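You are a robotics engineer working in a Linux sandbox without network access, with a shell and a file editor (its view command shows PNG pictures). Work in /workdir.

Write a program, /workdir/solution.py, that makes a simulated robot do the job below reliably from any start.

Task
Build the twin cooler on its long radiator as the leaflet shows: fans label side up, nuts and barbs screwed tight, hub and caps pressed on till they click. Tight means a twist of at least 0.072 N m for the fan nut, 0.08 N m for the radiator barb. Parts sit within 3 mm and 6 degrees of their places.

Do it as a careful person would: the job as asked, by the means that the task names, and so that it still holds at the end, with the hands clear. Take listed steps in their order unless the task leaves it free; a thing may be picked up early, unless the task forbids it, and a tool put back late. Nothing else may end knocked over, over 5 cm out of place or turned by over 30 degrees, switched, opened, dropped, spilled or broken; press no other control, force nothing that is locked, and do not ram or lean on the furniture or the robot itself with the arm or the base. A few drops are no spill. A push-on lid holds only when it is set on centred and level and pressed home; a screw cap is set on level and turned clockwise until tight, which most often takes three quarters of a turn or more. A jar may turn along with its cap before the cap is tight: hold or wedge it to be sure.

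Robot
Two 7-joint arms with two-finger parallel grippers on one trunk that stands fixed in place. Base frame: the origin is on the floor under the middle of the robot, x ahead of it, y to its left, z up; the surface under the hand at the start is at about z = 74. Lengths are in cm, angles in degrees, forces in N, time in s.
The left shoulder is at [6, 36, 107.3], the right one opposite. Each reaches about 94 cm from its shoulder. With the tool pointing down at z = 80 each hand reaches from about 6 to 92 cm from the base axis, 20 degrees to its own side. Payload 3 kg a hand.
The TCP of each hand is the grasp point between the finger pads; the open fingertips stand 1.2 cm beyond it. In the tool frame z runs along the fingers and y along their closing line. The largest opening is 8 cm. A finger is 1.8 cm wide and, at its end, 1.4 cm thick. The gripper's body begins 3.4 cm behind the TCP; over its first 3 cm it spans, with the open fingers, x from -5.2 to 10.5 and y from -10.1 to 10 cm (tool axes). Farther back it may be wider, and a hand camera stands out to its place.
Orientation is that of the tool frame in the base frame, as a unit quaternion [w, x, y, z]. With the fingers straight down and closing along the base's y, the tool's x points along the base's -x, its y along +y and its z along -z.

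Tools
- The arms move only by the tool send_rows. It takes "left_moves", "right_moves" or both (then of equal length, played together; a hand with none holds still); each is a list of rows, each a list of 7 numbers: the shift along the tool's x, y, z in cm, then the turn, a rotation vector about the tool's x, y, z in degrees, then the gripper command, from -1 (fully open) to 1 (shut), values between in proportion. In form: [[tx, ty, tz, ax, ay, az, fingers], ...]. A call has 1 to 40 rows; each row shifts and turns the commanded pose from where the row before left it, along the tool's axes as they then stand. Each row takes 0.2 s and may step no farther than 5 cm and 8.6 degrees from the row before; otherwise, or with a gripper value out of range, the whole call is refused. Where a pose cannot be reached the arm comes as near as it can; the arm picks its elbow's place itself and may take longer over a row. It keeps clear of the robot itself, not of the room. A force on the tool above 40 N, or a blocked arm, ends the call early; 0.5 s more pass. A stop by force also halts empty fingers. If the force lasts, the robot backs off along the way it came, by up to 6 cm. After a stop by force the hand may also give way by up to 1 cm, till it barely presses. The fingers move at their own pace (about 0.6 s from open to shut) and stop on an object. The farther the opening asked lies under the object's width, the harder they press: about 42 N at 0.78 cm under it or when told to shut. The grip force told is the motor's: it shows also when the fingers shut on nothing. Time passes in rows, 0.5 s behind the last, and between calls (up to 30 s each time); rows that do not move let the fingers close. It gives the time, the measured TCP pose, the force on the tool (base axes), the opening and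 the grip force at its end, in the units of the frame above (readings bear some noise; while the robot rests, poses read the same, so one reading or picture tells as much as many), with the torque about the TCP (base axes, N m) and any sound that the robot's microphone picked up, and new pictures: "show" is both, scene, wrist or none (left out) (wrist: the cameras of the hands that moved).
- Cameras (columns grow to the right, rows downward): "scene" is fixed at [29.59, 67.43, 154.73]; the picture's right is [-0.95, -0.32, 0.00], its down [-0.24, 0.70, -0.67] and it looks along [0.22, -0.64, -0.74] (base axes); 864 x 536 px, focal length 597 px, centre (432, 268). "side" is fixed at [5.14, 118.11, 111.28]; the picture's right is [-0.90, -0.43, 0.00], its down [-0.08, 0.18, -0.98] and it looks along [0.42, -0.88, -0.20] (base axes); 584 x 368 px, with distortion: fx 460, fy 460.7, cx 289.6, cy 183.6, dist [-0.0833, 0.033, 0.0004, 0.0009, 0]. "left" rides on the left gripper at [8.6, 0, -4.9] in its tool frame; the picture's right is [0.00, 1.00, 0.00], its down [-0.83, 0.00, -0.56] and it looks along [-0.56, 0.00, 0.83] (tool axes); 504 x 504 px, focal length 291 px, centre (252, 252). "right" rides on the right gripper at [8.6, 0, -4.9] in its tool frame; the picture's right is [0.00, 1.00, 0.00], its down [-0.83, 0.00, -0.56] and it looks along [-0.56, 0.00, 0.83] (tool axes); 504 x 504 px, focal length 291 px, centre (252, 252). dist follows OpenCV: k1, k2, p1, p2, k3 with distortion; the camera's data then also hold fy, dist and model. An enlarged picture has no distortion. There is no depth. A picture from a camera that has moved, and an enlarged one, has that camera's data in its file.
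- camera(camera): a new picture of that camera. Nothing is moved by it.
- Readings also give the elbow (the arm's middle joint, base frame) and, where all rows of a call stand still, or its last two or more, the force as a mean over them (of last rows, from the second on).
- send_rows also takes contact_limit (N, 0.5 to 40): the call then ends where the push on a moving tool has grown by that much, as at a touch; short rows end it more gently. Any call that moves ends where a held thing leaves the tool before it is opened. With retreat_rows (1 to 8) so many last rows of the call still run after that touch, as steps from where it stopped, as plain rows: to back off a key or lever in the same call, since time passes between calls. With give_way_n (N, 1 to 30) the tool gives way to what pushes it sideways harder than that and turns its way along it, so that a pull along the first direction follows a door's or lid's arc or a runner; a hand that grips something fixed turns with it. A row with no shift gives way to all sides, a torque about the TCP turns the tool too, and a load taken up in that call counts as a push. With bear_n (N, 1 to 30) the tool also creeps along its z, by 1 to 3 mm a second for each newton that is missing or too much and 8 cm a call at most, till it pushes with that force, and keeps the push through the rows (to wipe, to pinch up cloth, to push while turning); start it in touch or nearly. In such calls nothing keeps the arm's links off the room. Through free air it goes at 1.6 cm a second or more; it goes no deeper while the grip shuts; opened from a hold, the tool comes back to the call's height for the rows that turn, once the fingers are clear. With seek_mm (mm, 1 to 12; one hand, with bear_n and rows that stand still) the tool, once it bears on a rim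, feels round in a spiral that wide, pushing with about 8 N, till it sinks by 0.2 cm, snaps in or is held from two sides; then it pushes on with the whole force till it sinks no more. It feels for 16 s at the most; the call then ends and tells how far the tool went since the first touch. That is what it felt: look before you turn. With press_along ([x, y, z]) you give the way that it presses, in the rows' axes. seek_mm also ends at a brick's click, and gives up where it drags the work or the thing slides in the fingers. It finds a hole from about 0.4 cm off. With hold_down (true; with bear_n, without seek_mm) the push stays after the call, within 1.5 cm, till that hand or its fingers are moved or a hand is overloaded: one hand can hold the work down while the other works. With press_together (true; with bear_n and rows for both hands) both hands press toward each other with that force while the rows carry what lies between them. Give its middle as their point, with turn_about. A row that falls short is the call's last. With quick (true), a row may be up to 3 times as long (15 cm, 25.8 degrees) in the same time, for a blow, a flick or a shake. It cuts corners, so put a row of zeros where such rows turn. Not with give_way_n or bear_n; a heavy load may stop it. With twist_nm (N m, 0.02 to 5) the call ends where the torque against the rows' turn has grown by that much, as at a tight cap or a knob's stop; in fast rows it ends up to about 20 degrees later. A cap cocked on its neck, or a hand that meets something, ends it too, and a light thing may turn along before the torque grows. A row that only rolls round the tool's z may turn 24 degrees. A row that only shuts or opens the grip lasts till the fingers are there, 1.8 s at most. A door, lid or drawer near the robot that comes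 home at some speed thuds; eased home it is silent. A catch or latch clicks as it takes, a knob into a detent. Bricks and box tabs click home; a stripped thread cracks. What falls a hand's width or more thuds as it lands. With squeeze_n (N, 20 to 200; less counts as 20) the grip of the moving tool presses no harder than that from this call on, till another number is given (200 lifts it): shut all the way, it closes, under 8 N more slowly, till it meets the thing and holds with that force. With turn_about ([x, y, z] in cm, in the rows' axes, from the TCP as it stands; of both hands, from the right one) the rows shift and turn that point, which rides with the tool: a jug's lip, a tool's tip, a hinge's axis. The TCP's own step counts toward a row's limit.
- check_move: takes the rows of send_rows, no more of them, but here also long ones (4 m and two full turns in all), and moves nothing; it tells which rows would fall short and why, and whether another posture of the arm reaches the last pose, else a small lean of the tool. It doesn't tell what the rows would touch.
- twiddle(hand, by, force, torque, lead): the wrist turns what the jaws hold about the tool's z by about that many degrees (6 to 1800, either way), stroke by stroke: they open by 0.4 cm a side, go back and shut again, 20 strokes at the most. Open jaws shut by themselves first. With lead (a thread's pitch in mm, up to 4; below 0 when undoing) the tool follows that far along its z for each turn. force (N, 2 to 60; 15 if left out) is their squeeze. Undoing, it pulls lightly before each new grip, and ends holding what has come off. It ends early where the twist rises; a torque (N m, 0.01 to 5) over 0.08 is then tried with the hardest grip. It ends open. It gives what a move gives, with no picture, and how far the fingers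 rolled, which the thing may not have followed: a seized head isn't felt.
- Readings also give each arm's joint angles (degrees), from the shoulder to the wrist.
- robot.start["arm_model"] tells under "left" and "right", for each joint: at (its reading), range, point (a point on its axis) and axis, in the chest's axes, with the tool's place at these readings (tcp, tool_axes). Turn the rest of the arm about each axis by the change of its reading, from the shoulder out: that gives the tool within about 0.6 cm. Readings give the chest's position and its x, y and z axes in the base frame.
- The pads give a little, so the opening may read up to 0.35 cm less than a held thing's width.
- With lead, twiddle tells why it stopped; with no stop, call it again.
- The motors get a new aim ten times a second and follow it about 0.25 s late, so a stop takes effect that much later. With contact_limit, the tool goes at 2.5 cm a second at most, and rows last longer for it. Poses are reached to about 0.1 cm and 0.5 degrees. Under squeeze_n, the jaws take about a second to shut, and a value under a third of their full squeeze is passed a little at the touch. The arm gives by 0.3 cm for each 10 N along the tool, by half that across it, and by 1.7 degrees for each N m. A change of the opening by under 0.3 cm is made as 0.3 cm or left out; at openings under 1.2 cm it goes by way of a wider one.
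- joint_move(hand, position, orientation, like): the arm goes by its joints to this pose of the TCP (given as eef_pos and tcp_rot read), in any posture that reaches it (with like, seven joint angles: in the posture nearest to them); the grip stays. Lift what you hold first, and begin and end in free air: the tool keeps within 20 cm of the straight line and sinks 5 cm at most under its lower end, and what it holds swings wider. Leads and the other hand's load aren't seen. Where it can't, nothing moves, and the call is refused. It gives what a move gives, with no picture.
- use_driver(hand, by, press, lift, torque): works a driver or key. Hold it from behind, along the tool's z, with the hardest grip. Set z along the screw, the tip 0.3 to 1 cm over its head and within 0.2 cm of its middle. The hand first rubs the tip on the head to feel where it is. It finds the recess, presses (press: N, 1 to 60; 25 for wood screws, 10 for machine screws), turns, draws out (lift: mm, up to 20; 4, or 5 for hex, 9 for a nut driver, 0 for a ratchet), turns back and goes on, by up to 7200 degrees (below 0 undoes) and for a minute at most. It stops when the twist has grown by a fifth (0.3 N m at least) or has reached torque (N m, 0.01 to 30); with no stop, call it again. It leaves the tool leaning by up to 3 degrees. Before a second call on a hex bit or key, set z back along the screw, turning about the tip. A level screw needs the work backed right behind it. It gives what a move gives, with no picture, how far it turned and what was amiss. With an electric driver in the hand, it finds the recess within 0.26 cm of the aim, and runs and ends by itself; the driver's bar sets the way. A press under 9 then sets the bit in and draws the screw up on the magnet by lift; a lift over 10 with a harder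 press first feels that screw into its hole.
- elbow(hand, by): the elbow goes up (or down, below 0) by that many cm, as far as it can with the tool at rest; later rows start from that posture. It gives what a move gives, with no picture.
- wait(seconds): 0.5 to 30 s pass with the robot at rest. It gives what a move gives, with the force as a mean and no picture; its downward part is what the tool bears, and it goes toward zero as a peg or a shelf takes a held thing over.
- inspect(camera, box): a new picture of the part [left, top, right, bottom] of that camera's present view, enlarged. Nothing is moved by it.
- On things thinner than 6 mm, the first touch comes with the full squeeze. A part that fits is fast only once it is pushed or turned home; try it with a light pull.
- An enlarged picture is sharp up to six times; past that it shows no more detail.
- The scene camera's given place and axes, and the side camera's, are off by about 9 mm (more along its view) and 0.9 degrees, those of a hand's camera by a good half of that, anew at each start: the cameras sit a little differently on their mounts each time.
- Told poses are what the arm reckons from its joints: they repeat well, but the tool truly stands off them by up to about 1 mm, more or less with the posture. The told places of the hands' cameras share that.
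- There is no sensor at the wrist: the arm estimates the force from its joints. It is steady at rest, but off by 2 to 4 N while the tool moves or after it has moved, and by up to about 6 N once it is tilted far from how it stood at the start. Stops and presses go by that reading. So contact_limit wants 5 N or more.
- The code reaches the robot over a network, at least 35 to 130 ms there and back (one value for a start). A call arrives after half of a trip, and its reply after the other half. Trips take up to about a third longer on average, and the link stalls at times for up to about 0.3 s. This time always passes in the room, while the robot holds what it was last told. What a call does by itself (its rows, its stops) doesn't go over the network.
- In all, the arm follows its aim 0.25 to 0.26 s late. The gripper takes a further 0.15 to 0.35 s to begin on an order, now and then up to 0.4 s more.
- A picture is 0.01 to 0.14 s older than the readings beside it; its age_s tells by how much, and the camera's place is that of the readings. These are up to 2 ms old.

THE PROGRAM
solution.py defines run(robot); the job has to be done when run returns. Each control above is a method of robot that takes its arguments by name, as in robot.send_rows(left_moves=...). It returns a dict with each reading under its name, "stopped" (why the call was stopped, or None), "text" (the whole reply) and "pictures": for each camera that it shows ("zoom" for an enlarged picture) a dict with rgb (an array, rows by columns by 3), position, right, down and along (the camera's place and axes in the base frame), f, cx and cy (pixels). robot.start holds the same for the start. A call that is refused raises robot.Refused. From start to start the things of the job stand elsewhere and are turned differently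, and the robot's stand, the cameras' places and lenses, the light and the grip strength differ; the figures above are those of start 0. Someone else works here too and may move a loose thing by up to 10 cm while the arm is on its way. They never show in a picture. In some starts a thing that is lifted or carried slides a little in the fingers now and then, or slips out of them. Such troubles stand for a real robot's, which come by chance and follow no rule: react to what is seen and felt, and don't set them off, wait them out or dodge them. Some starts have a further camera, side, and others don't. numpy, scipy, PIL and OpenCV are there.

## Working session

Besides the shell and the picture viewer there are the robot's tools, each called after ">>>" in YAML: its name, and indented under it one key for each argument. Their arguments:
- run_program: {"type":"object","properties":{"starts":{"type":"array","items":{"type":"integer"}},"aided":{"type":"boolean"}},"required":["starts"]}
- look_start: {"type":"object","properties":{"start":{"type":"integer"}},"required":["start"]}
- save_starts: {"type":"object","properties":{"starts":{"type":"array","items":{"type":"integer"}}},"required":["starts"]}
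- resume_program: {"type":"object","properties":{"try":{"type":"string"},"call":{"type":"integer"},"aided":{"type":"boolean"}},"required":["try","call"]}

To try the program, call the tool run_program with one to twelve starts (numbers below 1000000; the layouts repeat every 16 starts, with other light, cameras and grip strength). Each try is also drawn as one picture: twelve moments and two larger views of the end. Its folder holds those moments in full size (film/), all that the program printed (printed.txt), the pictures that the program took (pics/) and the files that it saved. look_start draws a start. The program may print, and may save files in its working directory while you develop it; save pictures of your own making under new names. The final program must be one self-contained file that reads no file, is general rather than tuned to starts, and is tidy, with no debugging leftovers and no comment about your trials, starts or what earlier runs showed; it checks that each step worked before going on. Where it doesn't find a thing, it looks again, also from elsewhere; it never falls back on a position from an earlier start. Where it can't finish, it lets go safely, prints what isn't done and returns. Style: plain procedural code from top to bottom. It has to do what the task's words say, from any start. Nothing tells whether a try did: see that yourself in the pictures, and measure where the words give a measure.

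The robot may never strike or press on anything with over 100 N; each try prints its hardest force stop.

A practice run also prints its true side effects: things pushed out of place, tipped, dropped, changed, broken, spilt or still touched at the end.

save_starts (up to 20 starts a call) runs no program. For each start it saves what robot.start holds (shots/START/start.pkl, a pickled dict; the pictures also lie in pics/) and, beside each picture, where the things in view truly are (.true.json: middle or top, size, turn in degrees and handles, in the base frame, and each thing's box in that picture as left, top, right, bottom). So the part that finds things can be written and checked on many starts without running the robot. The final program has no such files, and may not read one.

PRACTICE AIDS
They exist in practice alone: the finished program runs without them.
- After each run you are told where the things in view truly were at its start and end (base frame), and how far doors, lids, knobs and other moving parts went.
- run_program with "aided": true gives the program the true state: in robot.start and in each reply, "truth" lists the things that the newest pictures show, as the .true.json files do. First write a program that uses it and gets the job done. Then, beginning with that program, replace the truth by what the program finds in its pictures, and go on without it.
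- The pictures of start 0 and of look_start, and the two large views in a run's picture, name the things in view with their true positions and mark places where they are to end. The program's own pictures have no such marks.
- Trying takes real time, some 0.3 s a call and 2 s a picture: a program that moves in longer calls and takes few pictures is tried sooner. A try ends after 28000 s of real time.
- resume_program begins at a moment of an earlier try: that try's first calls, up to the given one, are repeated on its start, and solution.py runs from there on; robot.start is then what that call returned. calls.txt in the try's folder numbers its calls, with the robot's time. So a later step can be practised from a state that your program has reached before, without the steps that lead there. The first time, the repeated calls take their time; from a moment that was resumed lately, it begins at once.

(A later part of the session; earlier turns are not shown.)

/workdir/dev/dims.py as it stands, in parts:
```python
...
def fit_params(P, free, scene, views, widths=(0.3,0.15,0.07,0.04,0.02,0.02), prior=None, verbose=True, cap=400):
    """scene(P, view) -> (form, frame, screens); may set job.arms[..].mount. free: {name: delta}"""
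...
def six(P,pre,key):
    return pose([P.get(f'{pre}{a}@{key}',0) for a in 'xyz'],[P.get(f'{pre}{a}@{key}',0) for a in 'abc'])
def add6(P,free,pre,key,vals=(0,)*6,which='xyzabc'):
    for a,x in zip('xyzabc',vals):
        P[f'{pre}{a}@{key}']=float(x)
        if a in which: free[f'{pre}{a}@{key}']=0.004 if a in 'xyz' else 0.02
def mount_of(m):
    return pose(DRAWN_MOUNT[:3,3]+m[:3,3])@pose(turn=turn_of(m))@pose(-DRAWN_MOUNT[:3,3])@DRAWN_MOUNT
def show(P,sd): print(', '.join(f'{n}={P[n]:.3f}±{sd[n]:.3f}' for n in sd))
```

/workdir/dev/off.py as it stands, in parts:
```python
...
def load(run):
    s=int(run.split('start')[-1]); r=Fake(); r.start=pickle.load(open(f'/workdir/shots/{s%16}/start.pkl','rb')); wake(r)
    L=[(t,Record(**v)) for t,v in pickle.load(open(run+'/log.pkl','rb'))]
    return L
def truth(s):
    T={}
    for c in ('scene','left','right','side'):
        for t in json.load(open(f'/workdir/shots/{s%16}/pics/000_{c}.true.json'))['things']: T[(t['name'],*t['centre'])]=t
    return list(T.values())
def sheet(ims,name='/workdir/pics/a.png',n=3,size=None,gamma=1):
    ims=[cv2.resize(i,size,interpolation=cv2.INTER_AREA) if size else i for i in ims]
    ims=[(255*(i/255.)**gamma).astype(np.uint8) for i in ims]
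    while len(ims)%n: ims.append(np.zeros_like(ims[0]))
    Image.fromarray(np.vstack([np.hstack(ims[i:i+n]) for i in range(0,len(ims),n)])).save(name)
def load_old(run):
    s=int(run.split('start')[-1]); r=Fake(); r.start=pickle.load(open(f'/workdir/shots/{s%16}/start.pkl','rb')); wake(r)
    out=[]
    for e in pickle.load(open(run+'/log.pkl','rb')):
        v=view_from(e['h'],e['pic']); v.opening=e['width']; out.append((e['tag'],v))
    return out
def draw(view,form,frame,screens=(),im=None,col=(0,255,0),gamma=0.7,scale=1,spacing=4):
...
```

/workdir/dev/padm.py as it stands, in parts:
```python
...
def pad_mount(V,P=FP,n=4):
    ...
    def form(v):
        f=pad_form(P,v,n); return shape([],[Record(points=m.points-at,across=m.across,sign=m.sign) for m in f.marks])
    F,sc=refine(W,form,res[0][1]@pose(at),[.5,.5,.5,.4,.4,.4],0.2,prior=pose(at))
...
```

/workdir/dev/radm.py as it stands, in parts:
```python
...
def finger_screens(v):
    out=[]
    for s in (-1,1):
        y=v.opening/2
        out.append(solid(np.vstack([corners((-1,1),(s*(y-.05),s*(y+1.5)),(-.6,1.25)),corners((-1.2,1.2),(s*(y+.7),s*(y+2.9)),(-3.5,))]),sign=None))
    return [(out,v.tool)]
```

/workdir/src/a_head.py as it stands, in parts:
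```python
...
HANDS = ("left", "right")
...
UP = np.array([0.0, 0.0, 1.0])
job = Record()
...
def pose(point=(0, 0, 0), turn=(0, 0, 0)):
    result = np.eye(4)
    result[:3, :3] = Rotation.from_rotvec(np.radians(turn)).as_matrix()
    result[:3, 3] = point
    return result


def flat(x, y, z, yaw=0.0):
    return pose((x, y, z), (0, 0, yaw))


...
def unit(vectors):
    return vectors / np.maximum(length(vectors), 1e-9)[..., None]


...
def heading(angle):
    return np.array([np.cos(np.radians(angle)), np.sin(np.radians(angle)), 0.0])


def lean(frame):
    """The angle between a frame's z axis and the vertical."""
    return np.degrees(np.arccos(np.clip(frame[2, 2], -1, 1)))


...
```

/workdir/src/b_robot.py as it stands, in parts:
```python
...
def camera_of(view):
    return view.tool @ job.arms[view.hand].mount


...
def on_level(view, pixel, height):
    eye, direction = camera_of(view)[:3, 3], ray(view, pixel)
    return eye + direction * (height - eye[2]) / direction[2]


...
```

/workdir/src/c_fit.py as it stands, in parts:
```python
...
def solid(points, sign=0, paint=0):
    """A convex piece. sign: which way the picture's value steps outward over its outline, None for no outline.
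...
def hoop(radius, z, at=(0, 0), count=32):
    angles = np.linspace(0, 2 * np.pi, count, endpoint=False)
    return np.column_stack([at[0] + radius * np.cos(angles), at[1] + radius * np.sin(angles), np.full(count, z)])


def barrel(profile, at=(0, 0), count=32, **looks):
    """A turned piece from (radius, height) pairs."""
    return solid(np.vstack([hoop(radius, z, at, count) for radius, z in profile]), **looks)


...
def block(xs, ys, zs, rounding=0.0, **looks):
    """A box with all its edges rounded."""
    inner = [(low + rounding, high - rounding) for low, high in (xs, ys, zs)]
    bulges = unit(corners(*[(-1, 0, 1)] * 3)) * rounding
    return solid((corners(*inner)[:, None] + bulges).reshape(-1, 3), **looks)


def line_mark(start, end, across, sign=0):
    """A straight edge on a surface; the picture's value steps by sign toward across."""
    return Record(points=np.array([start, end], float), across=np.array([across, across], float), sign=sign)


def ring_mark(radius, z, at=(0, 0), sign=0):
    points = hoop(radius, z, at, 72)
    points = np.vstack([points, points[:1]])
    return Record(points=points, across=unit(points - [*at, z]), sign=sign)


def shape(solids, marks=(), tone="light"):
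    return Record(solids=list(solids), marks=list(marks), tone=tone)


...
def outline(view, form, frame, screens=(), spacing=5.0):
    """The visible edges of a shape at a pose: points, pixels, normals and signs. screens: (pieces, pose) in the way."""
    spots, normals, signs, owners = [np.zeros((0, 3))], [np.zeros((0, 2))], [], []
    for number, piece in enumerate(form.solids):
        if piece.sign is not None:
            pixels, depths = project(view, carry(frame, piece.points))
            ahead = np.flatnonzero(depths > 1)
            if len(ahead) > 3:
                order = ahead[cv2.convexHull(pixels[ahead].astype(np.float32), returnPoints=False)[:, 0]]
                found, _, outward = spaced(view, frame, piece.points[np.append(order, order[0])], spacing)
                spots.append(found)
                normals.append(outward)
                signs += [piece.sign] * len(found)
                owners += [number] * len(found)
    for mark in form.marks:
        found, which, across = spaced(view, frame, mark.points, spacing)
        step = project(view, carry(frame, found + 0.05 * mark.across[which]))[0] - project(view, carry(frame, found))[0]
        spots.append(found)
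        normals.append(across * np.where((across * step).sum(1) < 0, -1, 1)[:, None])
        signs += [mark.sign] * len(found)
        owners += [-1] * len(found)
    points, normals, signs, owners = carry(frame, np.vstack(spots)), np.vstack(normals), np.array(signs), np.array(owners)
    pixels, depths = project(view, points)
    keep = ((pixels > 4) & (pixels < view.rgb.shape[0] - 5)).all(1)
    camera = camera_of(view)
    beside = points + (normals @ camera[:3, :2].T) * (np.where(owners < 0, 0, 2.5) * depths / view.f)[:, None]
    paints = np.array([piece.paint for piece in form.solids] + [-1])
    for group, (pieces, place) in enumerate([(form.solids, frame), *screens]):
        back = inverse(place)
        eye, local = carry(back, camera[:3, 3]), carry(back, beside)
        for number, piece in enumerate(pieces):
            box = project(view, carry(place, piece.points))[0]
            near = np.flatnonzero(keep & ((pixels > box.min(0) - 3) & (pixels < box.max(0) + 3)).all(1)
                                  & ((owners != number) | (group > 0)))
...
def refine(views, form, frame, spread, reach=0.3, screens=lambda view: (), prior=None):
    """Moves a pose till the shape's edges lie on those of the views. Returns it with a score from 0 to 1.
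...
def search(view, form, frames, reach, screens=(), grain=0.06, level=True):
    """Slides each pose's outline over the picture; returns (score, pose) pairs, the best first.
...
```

View /workdir/pics/a.png

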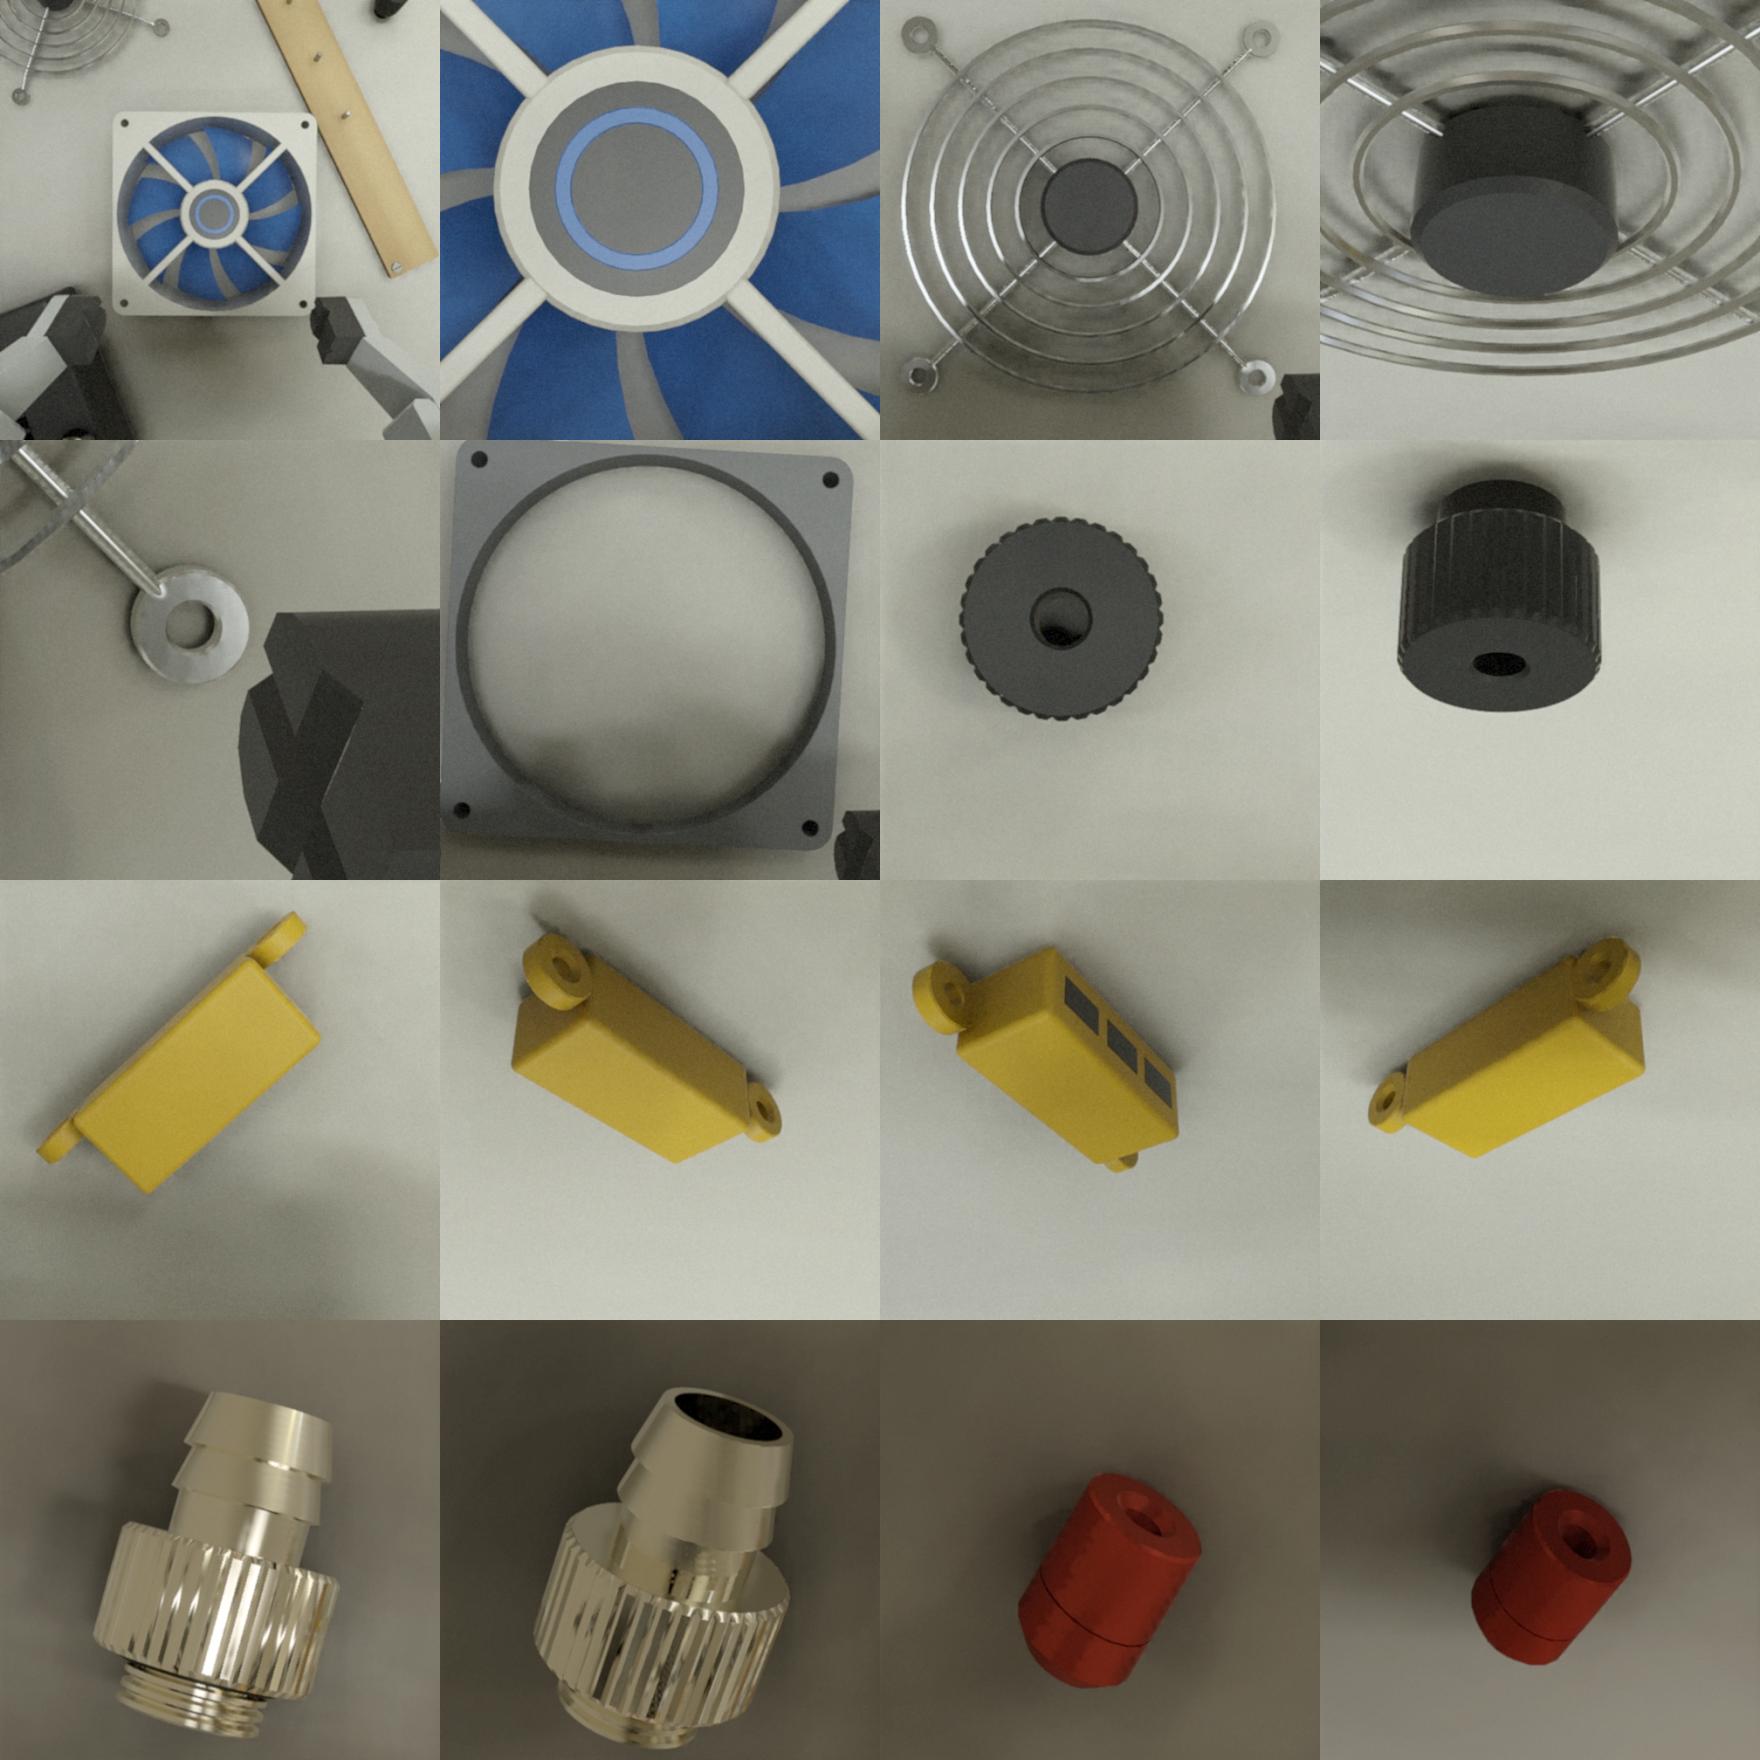

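```bash
cd /workdir; cat > /tmp/t.py <<'E'
exec(open('dev/off.py').read()); exec(open('dev/dims.py').read()); exec(open('dev/radm.py').read())
P4=pickle.load(open('/tmp/P4.pkl','rb'))
L=load_old('runs/005_start0')
for h in HANDS: job.arms[h].mount=mount_of(six(P4,'m',h[0]+'0'))
def barb(P):
    p=Record(**P); return shape([barrel([(p.r0,0),(p.r0,p.z1)],paint=1),barrel([(p.r1-.05,p.z1),(p.r1,p.z1+.05),(p.r1,p.z2-.05),(p.r1-.05,p.z2)],paint=2),barrel([(p.r2,p.z2),(p.r2,p.z3)],paint=3),barrel([(p.r3,p.z3),(p.r2,p.z4)],paint=3),barrel([(p.r3,p.z4),(p.r4,p.z5)],paint=3)])
def cap(P):
    p=Record(**P); return shape([barrel([(p.r-.04,0),(p.r,.04),(p.r,p.z1),(p.r1,p.z2)],sign=-1)],tone='red')
def nut(P):
    p=Record(**P); return shape([barrel([(p.r0,0),(p.r0,p.z1)],sign=1),barrel([(p.r1-.05,p.z1),(p.r1,p.z1+.05),(p.r1,p.z2-.05),(p.r1-.05,p.z2)],sign=1)],[ring_mark(p.b,p.z2,sign=1)])
def hub(P):
    p=Record(**P); return shape([block((-p.w,p.w),(-p.l,p.l),(p.z0,p.h),p.rd,sign=-1)]+[barrel([(p.er,0),(p.er,p.eh)],(0,s*2.7),sign=-1) for s in(-1,1)],tone='yellow')
jobs=[('barb',barb,dict(r0=.6,z1=.45,r1=1.0,z2=1.5,r2=.55,z3=1.95,r3=.65,z4=2.4,r4=.52,z5=2.9),(60,63),1.0,1.45),
('cap',cap,dict(r=.6,z1=1.3,r1=.4,z2=1.5),(61,64),.6,.75),
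('nut',nut,dict(r0=.6,z1=.4,r1=.9,z2=1.6,b=.25),(39,41),None,0),
('hub',hub,dict(w=.8,l=2.15,z0=0,h=2.0,rd=.12,er=.55,eh=.4),(43,45,47,49),.8,1.0)]
ims=[]
for name,fn,P,idx,rad,mid in jobs:
    V=[L[i][1] for i in idx]; v=V[0]
    c=on_level(v,np.array([252,252.]),74+(rad or 0.8))
    fr=[flat(*c,y)@pose(turn=(0,90,0))@pose((0,0,-mid)) for y in range(0,360,10)] if rad else [flat(c[0],c[1],74)]
    r=search(v,fn(P),fr,1.5,grain=0.04); F=r[0][1]
    F,sc=refine(V,fn(P),F,[.3,.3,.1,5,5,10],0.2)
    free={k:0.004 for k in P}; add6(P,free,'r','k')
    for i,v in enumerate(V): v.key='k'; v.hkey=str(i); add6(P,free,'v',str(i),which='xyz')
    for a in 'abc': free[f'r{a}@k']=0.15
    prior={n:(0.015 if n[0]=='v' else 0.15 if n[1] not in 'abc' or '@' not in n else 5) for n in free}
    scene=lambda P,v:(fn({k:x for k,x in P.items() if '@' not in k}),six(P,'v',v.hkey)@F@six(P,'r','k'),finger_screens(v))
    P,sd=fit_params(P,free,scene,V,widths=(.15,.1,.06,.04,.03,.03),prior=prior,verbose=False,cap=2000)
    G=scene(P,V[0])[1]
    print(name,round(r[0][0],2),round(sc,2),G[:3,3],lean(G)); show(P,{k:v for k,v in sd.items() if '@' not in k})
    ims+=[draw(v,*scene(P,v),spacing=8) for v in V[:2]]
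sheet(ims,n=4,size=(440,440))
E
time python3 /tmp/t.py
```

```text
barb 0.44 0.44 [ 41.46 -49.68  74.9 ] 82.03429614131271
r0=0.655±0.002, z1=0.361±0.001, r1=0.996±0.001, z2=1.354±0.002, r2=0.594±0.001, z3=1.809±0.004, r3=0.664±0.001, z4=2.199±0.004, r4=0.548±0.001, z5=2.686±0.004Traceback (most recent call last):
  File "/tmp/t.py", line 27, in <module>
    prior={n:(0.015 if n[0]=='v' else 0.15 if n[1] not in 'abc' or '@' not in n else 5) for n in free}
                                              ~^^^
IndexError: string index out of range

real	0m2.484s
user	0m2.492s
sys	0m0.193s
```

View /workdir/pics/a.png

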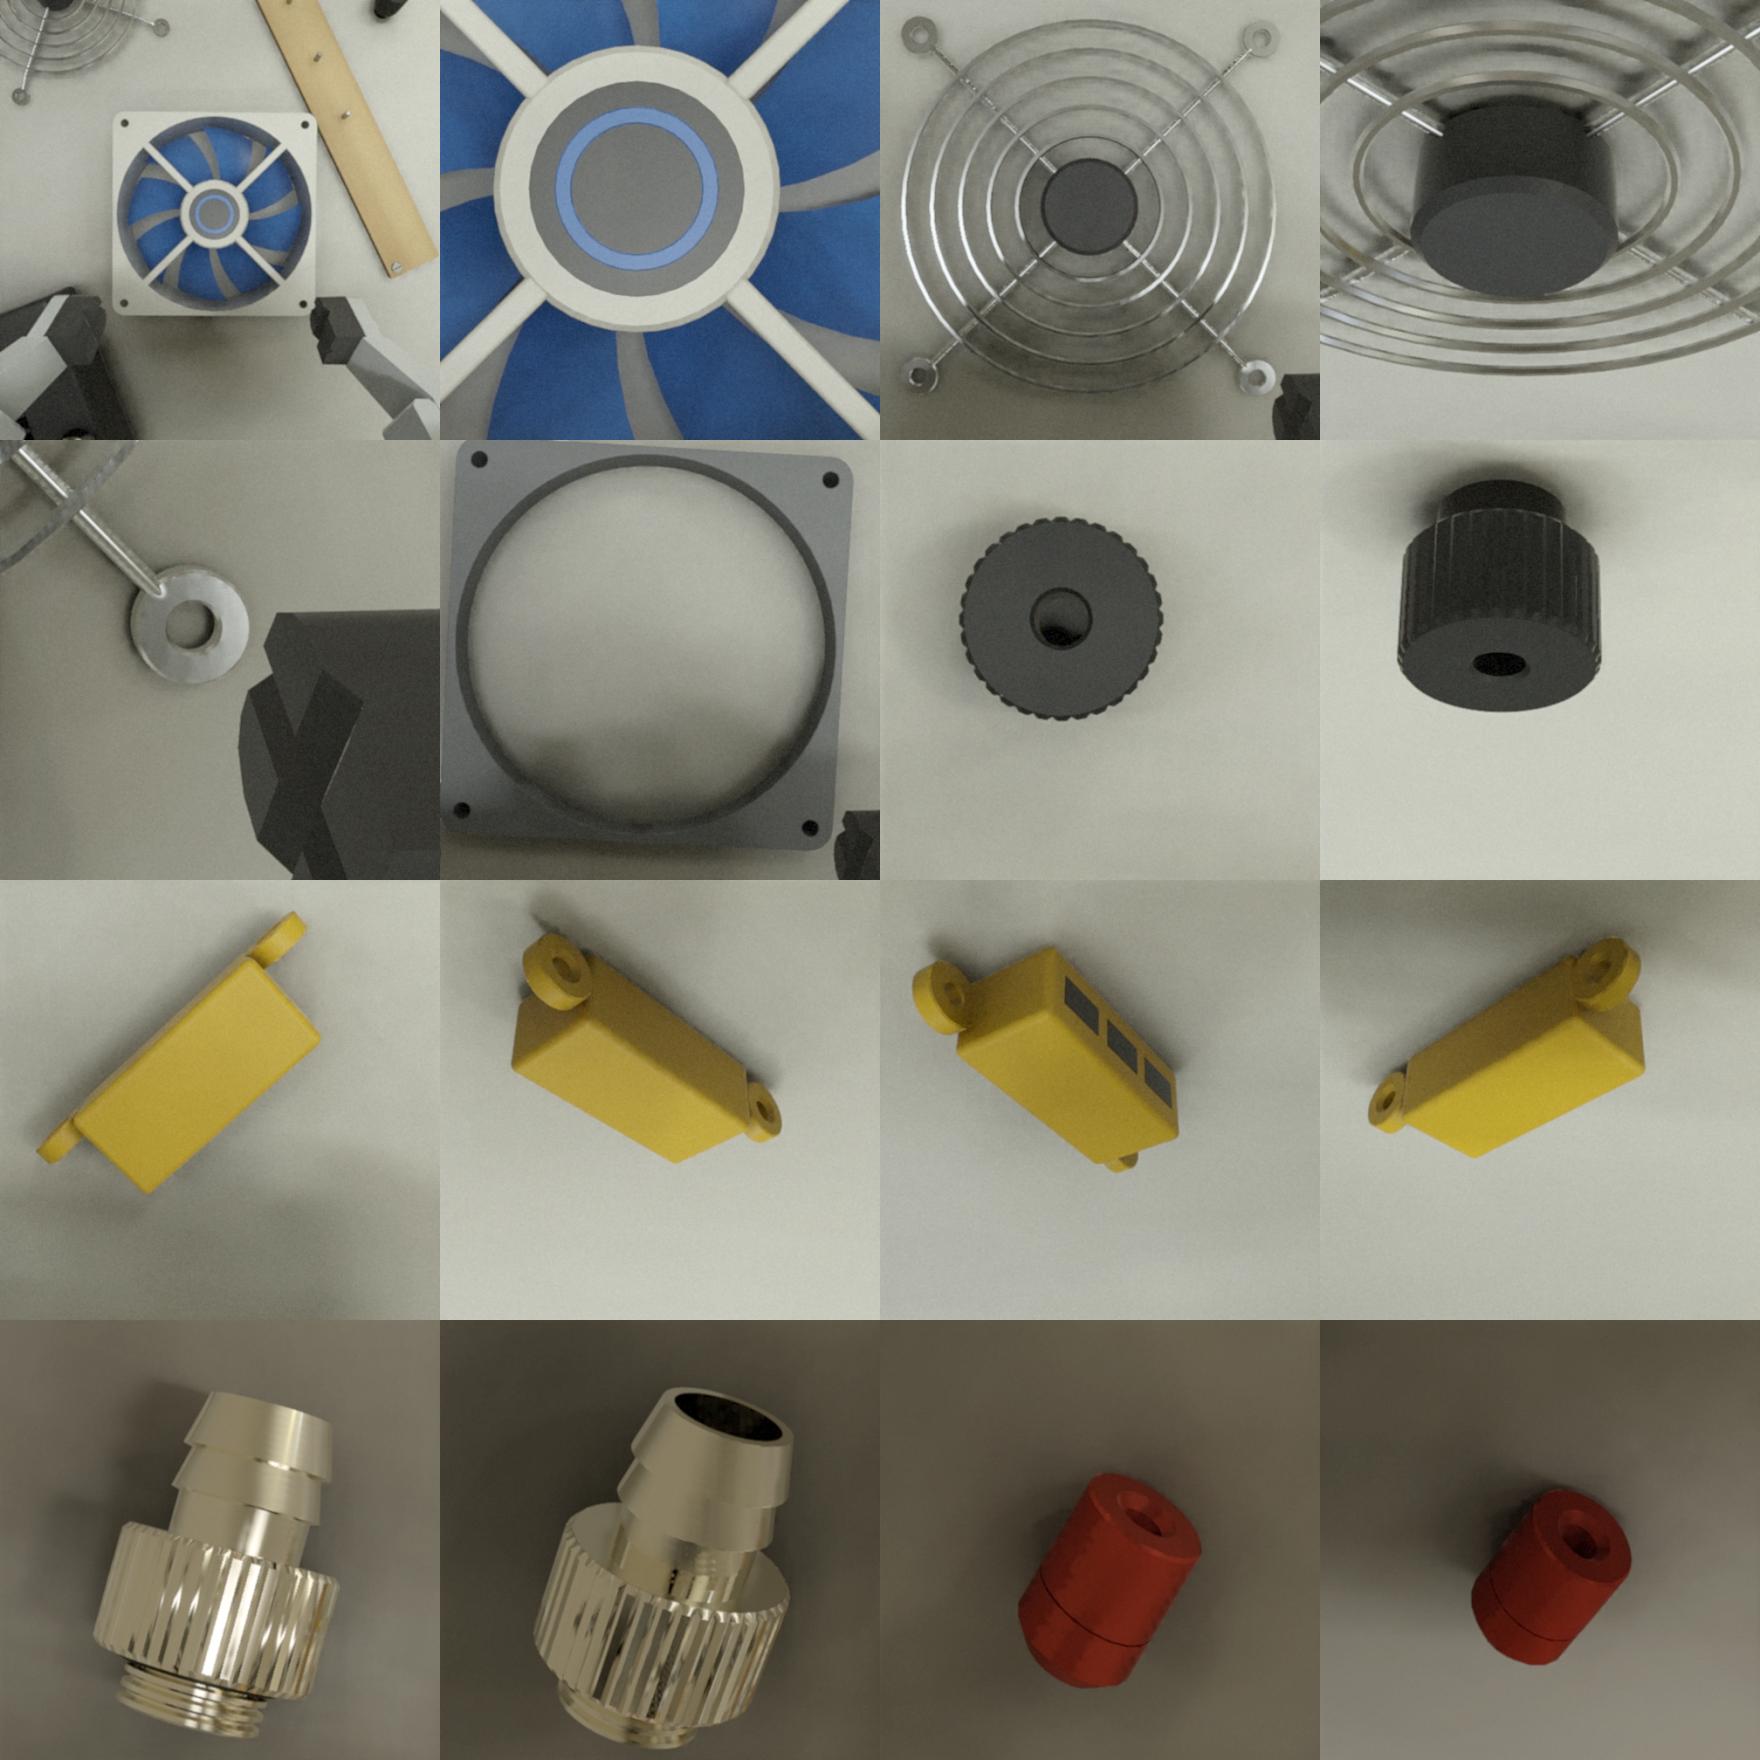

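```bash
cd /workdir; sed -i "s/0.15 if n\[1\] not in 'abc' or '@' not in n else 5/0.15 if '@' not in n or n[1] not in 'abc' else 5/; s/n=4,size=(440,440))/n=4,size=(380,380))/" /tmp/t.py; python3 /tmp/t.py
```

```text
barb 0.44 0.44 [ 41.46 -49.68  74.9 ] 82.03429614131271
r0=0.655±0.002, z1=0.361±0.001, r1=0.996±0.001, z2=1.354±0.002, r2=0.594±0.001, z3=1.809±0.004, r3=0.664±0.001, z4=2.199±0.004, r4=0.548±0.001, z5=2.686±0.004
cap 0.87 0.67 [ 46.29 -49.86  74.67] 90.28415248122953
r=0.595±0.001, z1=1.294±0.002, r1=0.388±0.006, z2=1.501±0.005
nut 0.81 0.64 [53.43 33.78 73.88] 0.43890882009197035
r0=0.587±0.002, z1=0.515±0.003, r1=0.898±0.001, z2=1.613±0.003, b=0.276±0.001
hub 0.5 0.5 [75.62 34.49 74.7 ] 88.57939619197573
w=0.514±0.007, l=1.956±0.008, z0=0.230±0.008, h=1.740±0.008, rd=-0.220±0.004, er=0.599±0.002, eh=0.336±0.003
```

View /workdir/pics/a.png

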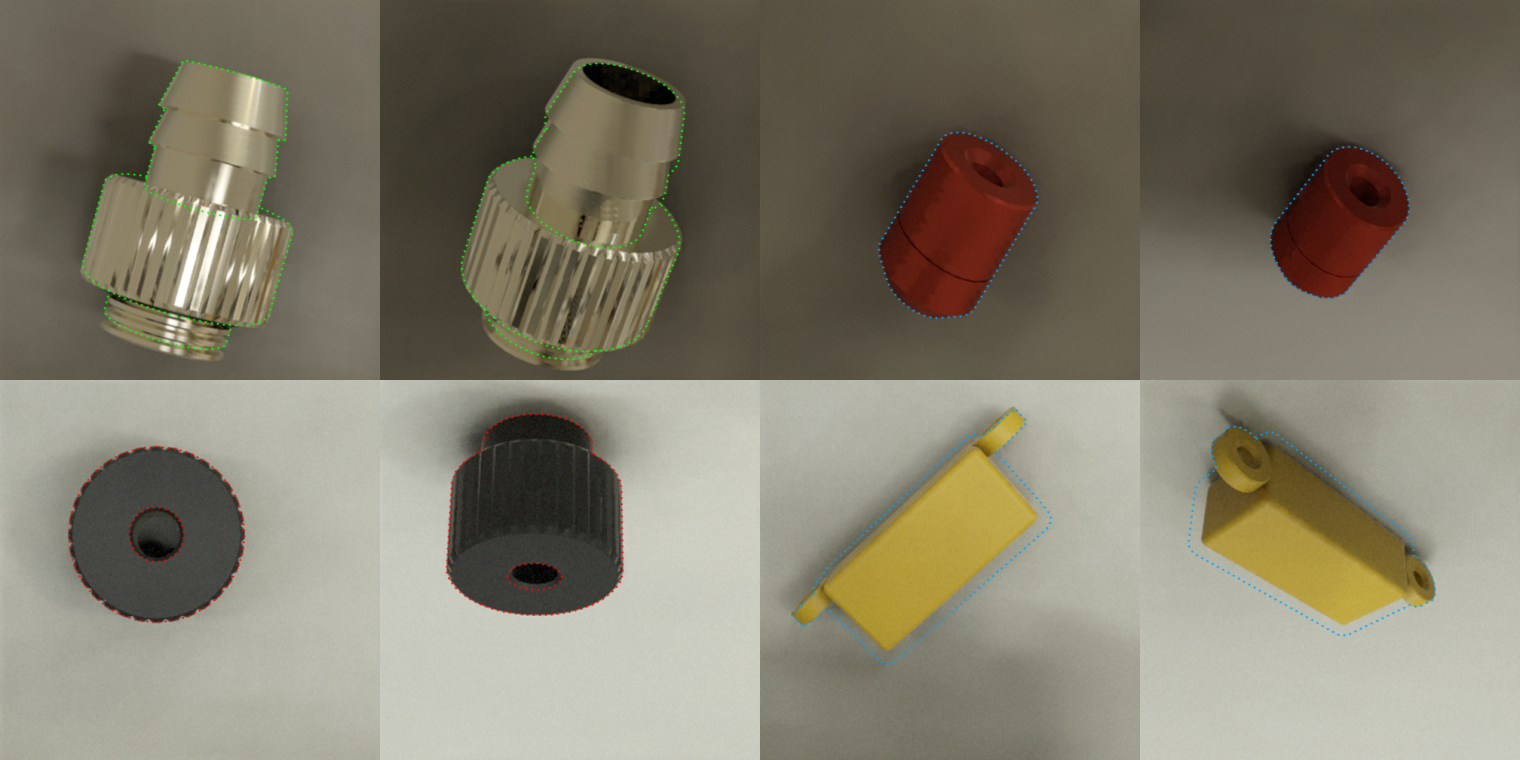

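```bash
cd /workdir; python3 - <<'E'
s=open('/tmp/t.py').read()
s=s.replace("dict(r0=.6,z1=.45,r1=1.0,z2=1.5,r2=.55,z3=1.95,r3=.65,z4=2.4,r4=.52,z5=2.9)","dict(r0=.65,z1=.55,r1=1.0,z2=1.55,r2=.58,z3=2.0,r3=.665,z4=2.4,r4=.55,z5=2.9)")
s=s.replace("p.rd,sign","0.1,sign").replace("rd=.12,","").replace("for name,fn,P,idx,rad,mid in jobs:","for name,fn,P,idx,rad,mid in jobs[::3]:").replace("(.15,.1,.06,.04,.03,.03)","(.1,.06,.04,.03,.03)").replace("n=4,size=(380,380)","n=4,size=(330,330)")
s+="\nprint([(t['name'],t['tilt'],t['size'],t['foot_top_z']) for s in (0,2) for t in truth(s) if 'barb' in t['name'] or 'hub' in t['name']])"
open('/tmp/t.py','w').write(s)
E
python3 /tmp/t.py
```

```text
barb 0.43 0.42 [ 41.62 -49.71  74.98] 89.00138810243537
r0=0.650±0.003, z1=0.438±0.002, r1=0.995±0.004, z2=1.522±0.005, r2=0.602±0.002, z3=1.933±0.007, r3=0.677±0.003, z4=2.333±0.008, r4=0.561±0.002, z5=2.830±0.010
hub 0.5 0.49 [75.57 34.44 74.74] 90.35629433224891
w=0.778±0.001, l=2.181±0.001, z0=-0.002±0.002, h=1.971±0.002, er=0.590±0.002, eh=0.370±0.002
[('radiator barb', 90, [2.0, 2.0, 2.9], [73.7, 76.2]), ('radiator barb', 90, [2.0, 2.0, 2.9], [74.0, 76.0]), ('fan hub', 90, [1.6, 6.4, 2.0], [74.0, 75.6]), ('radiator barb', 90, [2.0, 2.0, 2.9], [73.7, 76.2]), ('radiator barb', 90, [2.0, 2.0, 2.9], [74.0, 76.0]), ('fan hub', 90, [1.6, 6.4, 2.0], [74.4, 76.0])]
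```

View /workdir/pics/a.png

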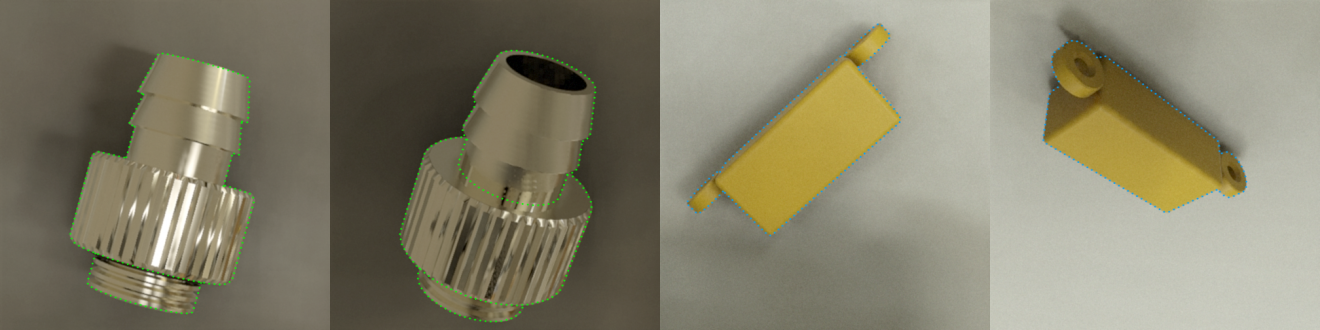

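```bash
cd /workdir; python3 - <<'E'
s=open('src/c_fit.py').read()
s=s.replace('''across=np.array([across, across], float), sign=sign)''','''across=np.array([across, across], float), sign=sign, girth=0)''')
s=s.replace('''across=unit(points - [*at, z]), sign=sign)
''','''across=unit(points - [*at, z]), sign=sign, girth=0)


def wire(mark, girth):
    """The two sides of a round wire that runs along a mark."""
    return [Record(points=mark.points, across=side * mark.across, sign=0, girth=girth) for side in (1, -1)]
''')
s=s.replace('''        spots.append(found)
        normals.append(across * np.where((across * step).sum(1) < 0, -1, 1)[:, None])
''','''        normals.append(across * np.where((across * step).sum(1) < 0, -1, 1)[:, None])
        spots.append(found + mark.girth * normals[-1] @ camera[:3, :2].T @ frame[:3, :3])
''')
s=s.replace('''    camera = camera_of(view)
    beside''','''    beside''').replace('''    spots, normals, signs, owners = [np.zeros''','''    camera = camera_of(view)
    spots, normals, signs, owners = [np.zeros''')
open('src/c_fit.py','w').write(s)
E
sed -i 's/sign=m.sign)/sign=m.sign,girth=0)/' dev/padm.py
cat > /tmp/t.py <<'E'
exec(open('dev/off.py').read()); exec(open('dev/dims.py').read()); exec(open('dev/radm.py').read())
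P4=pickle.load(open('/tmp/P4.pkl','rb'))
L=load_old('runs/005_start0')
for h in HANDS: job.arms[h].mount=mount_of(six(P4,'m',h[0]+'0'))
H=[(x,y) for x in(-5.25,5.25) for y in(-5.25,5.25)]
def plate(p): 
    return solid(np.vstack([hoop(p.cr,z,np.sign(a)*(p.w-p.cr)) for a in H for z in(0,p.h)]))
def rim(p):
    return [line_mark(heading(a)*p.w+heading(a+90)*5.2+UP*p.h,heading(a)*p.w-heading(a+90)*5.2+UP*p.h,heading(a)) for a in(0,90,180,270)]
def fan(P):
    p=Record(**P); return shape([plate(p)],[ring_mark(p.hr,p.h,a,1) for a in H]+[ring_mark(p.ri,p.h,sign=1),ring_mark(p.l1,p.hh,sign=1),ring_mark(p.l2,p.hh,sign=-1),ring_mark(p.l3,p.hh,sign=1),ring_mark(p.hub,p.hz,sign=-1)]+
     [line_mark(heading(a)*2.3+heading(a+s)*p.sw+UP*p.sz,heading(a)*5.3+heading(a+s)*p.sw+UP*p.sz,heading(a+s),-1) for a in(45,135,225,315) for s in(-90,90)])
def shroud(P):
    p=Record(**P); return shape([plate(p)],[ring_mark(p.hr,p.h,a,1) for a in H]+[ring_mark(p.ri,p.h)])
def guard(P):
    p=Record(**P); M=[]
    for k in range(5): M+=wire(ring_mark(P[f'g{k}'],p.gz),p.gw)
    for a in(45,135,225,315): M+=wire(line_mark(heading(a)*1.5+UP*p.sz,heading(a)*6.7+UP*p.sz,heading(a+90)),p.sw)
    return shape([barrel([(p.kr,p.k0),(p.kr,p.h-.12),(p.kr-.12,p.h)],sign=1)]+[barrel([(p.er,p.e0),(p.er,p.eh)],a,paint=1) for a in H],M+[ring_mark(p.hr,p.eh,a) for a in H])
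T={(t['name']):t for t in truth(0) if t['centre'][1]>0}
jobs=[('radiator fan',fan,dict(w=6,cr=.5,h=2.5,hr=.225,ri=5.68,l1=.925,l2=1.115,l3=1.49,hh=2.5,hub=2.0,hz=2.4,sw=.25,sz=2.45),list(range(0,26,2))+[25]),
('fan shroud',shroud,dict(w=6,cr=.6,h=1.0,hr=.25,ri=5.7),(31,32,33)),
('finger guard',guard,dict(g0=2.2,g1=3.07,g2=3.93,g3=4.78,g4=5.65,gz=.35,gw=.08,sz=.2,sw=.09,kr=1.4,k0=.15,h=1.5,er=.58,e0=0,eh=.15,hr=.25),(26,27,28,29,30))]
ims=[]
for name,fn,P,idx in jobs:
    V=[L[i][1] for i in idx]; t=T[name]; F=flat(*t['centre'][:2],74,t['yaw'])
    F,sc=refine(V,fn(P),F,[.3,.3,.05,.2,.2,2],0.25,finger_screens)
    free={k:0.004 for k in P if k not in('e0',) and not (k=='h' and name=='fan shroud')}; add6(P,free,'r','k')
    for i,v in enumerate(V): v.key='k'; v.hkey=str(i); add6(P,free,'v',str(i),which='xyz')
    prior={n:(0.015 if n[0]=='v' else 0.1 if '@' not in n or n[1] not in 'abc' else 0.1) for n in free}
    scene=lambda P,v:(fn({k:x for k,x in P.items() if '@' not in k}),six(P,'v',v.hkey)@F@six(P,'r','k'),finger_screens(v))
    P,sd=fit_params(P,free,scene,V,widths=(.1,.06,.04,.03,.03),prior=prior,verbose=False,cap=2000)
    G=scene(P,V[0])[1]
    print(name,round(sc,2),G[:3,3],lean(G)); show(P,{k:v for k,v in sd.items() if '@' not in k})
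    ims+=[draw(v,*scene(P,v),spacing=8) for v in V[-2:]]
sheet(ims,n=3,size=(440,440))
E
time python3 /tmp/t.py
```

```text
radiator fan 0.61 [60.93 17.52 73.87] 0.04863204675461482
w=5.946±0.002, cr=0.753±0.008, h=2.552±0.010, hr=0.198±0.002, ri=5.683±0.002, l1=0.920±0.001, l2=1.117±0.001, l3=1.487±0.001, hh=2.597±0.010, hub=1.994±0.001, hz=2.499±0.010, sw=0.201±0.000, sz=2.540±0.010
fan shroud 0.47 [44.31  0.33 73.94] 0.1555589007839874
w=5.942±0.001, cr=0.716±0.006, hr=0.252±0.001, ri=5.703±0.001
finger guard 0.45 [42.86 14.48 74.02] 0.04216833992759848
g0=2.203±0.001, g1=3.058±0.001, g2=3.910±0.001, g3=4.767±0.001, g4=5.611±0.001, gz=0.397±0.005, gw=0.082±0.000, sz=0.213±0.005, sw=0.067±0.000, kr=1.386±0.001, k0=0.217±0.005, h=1.571±0.005, er=0.568±0.001, eh=0.154±0.004, hr=0.269±0.001
real	0m16.548s
user	0m17.759s
sys	0m0.156s
```

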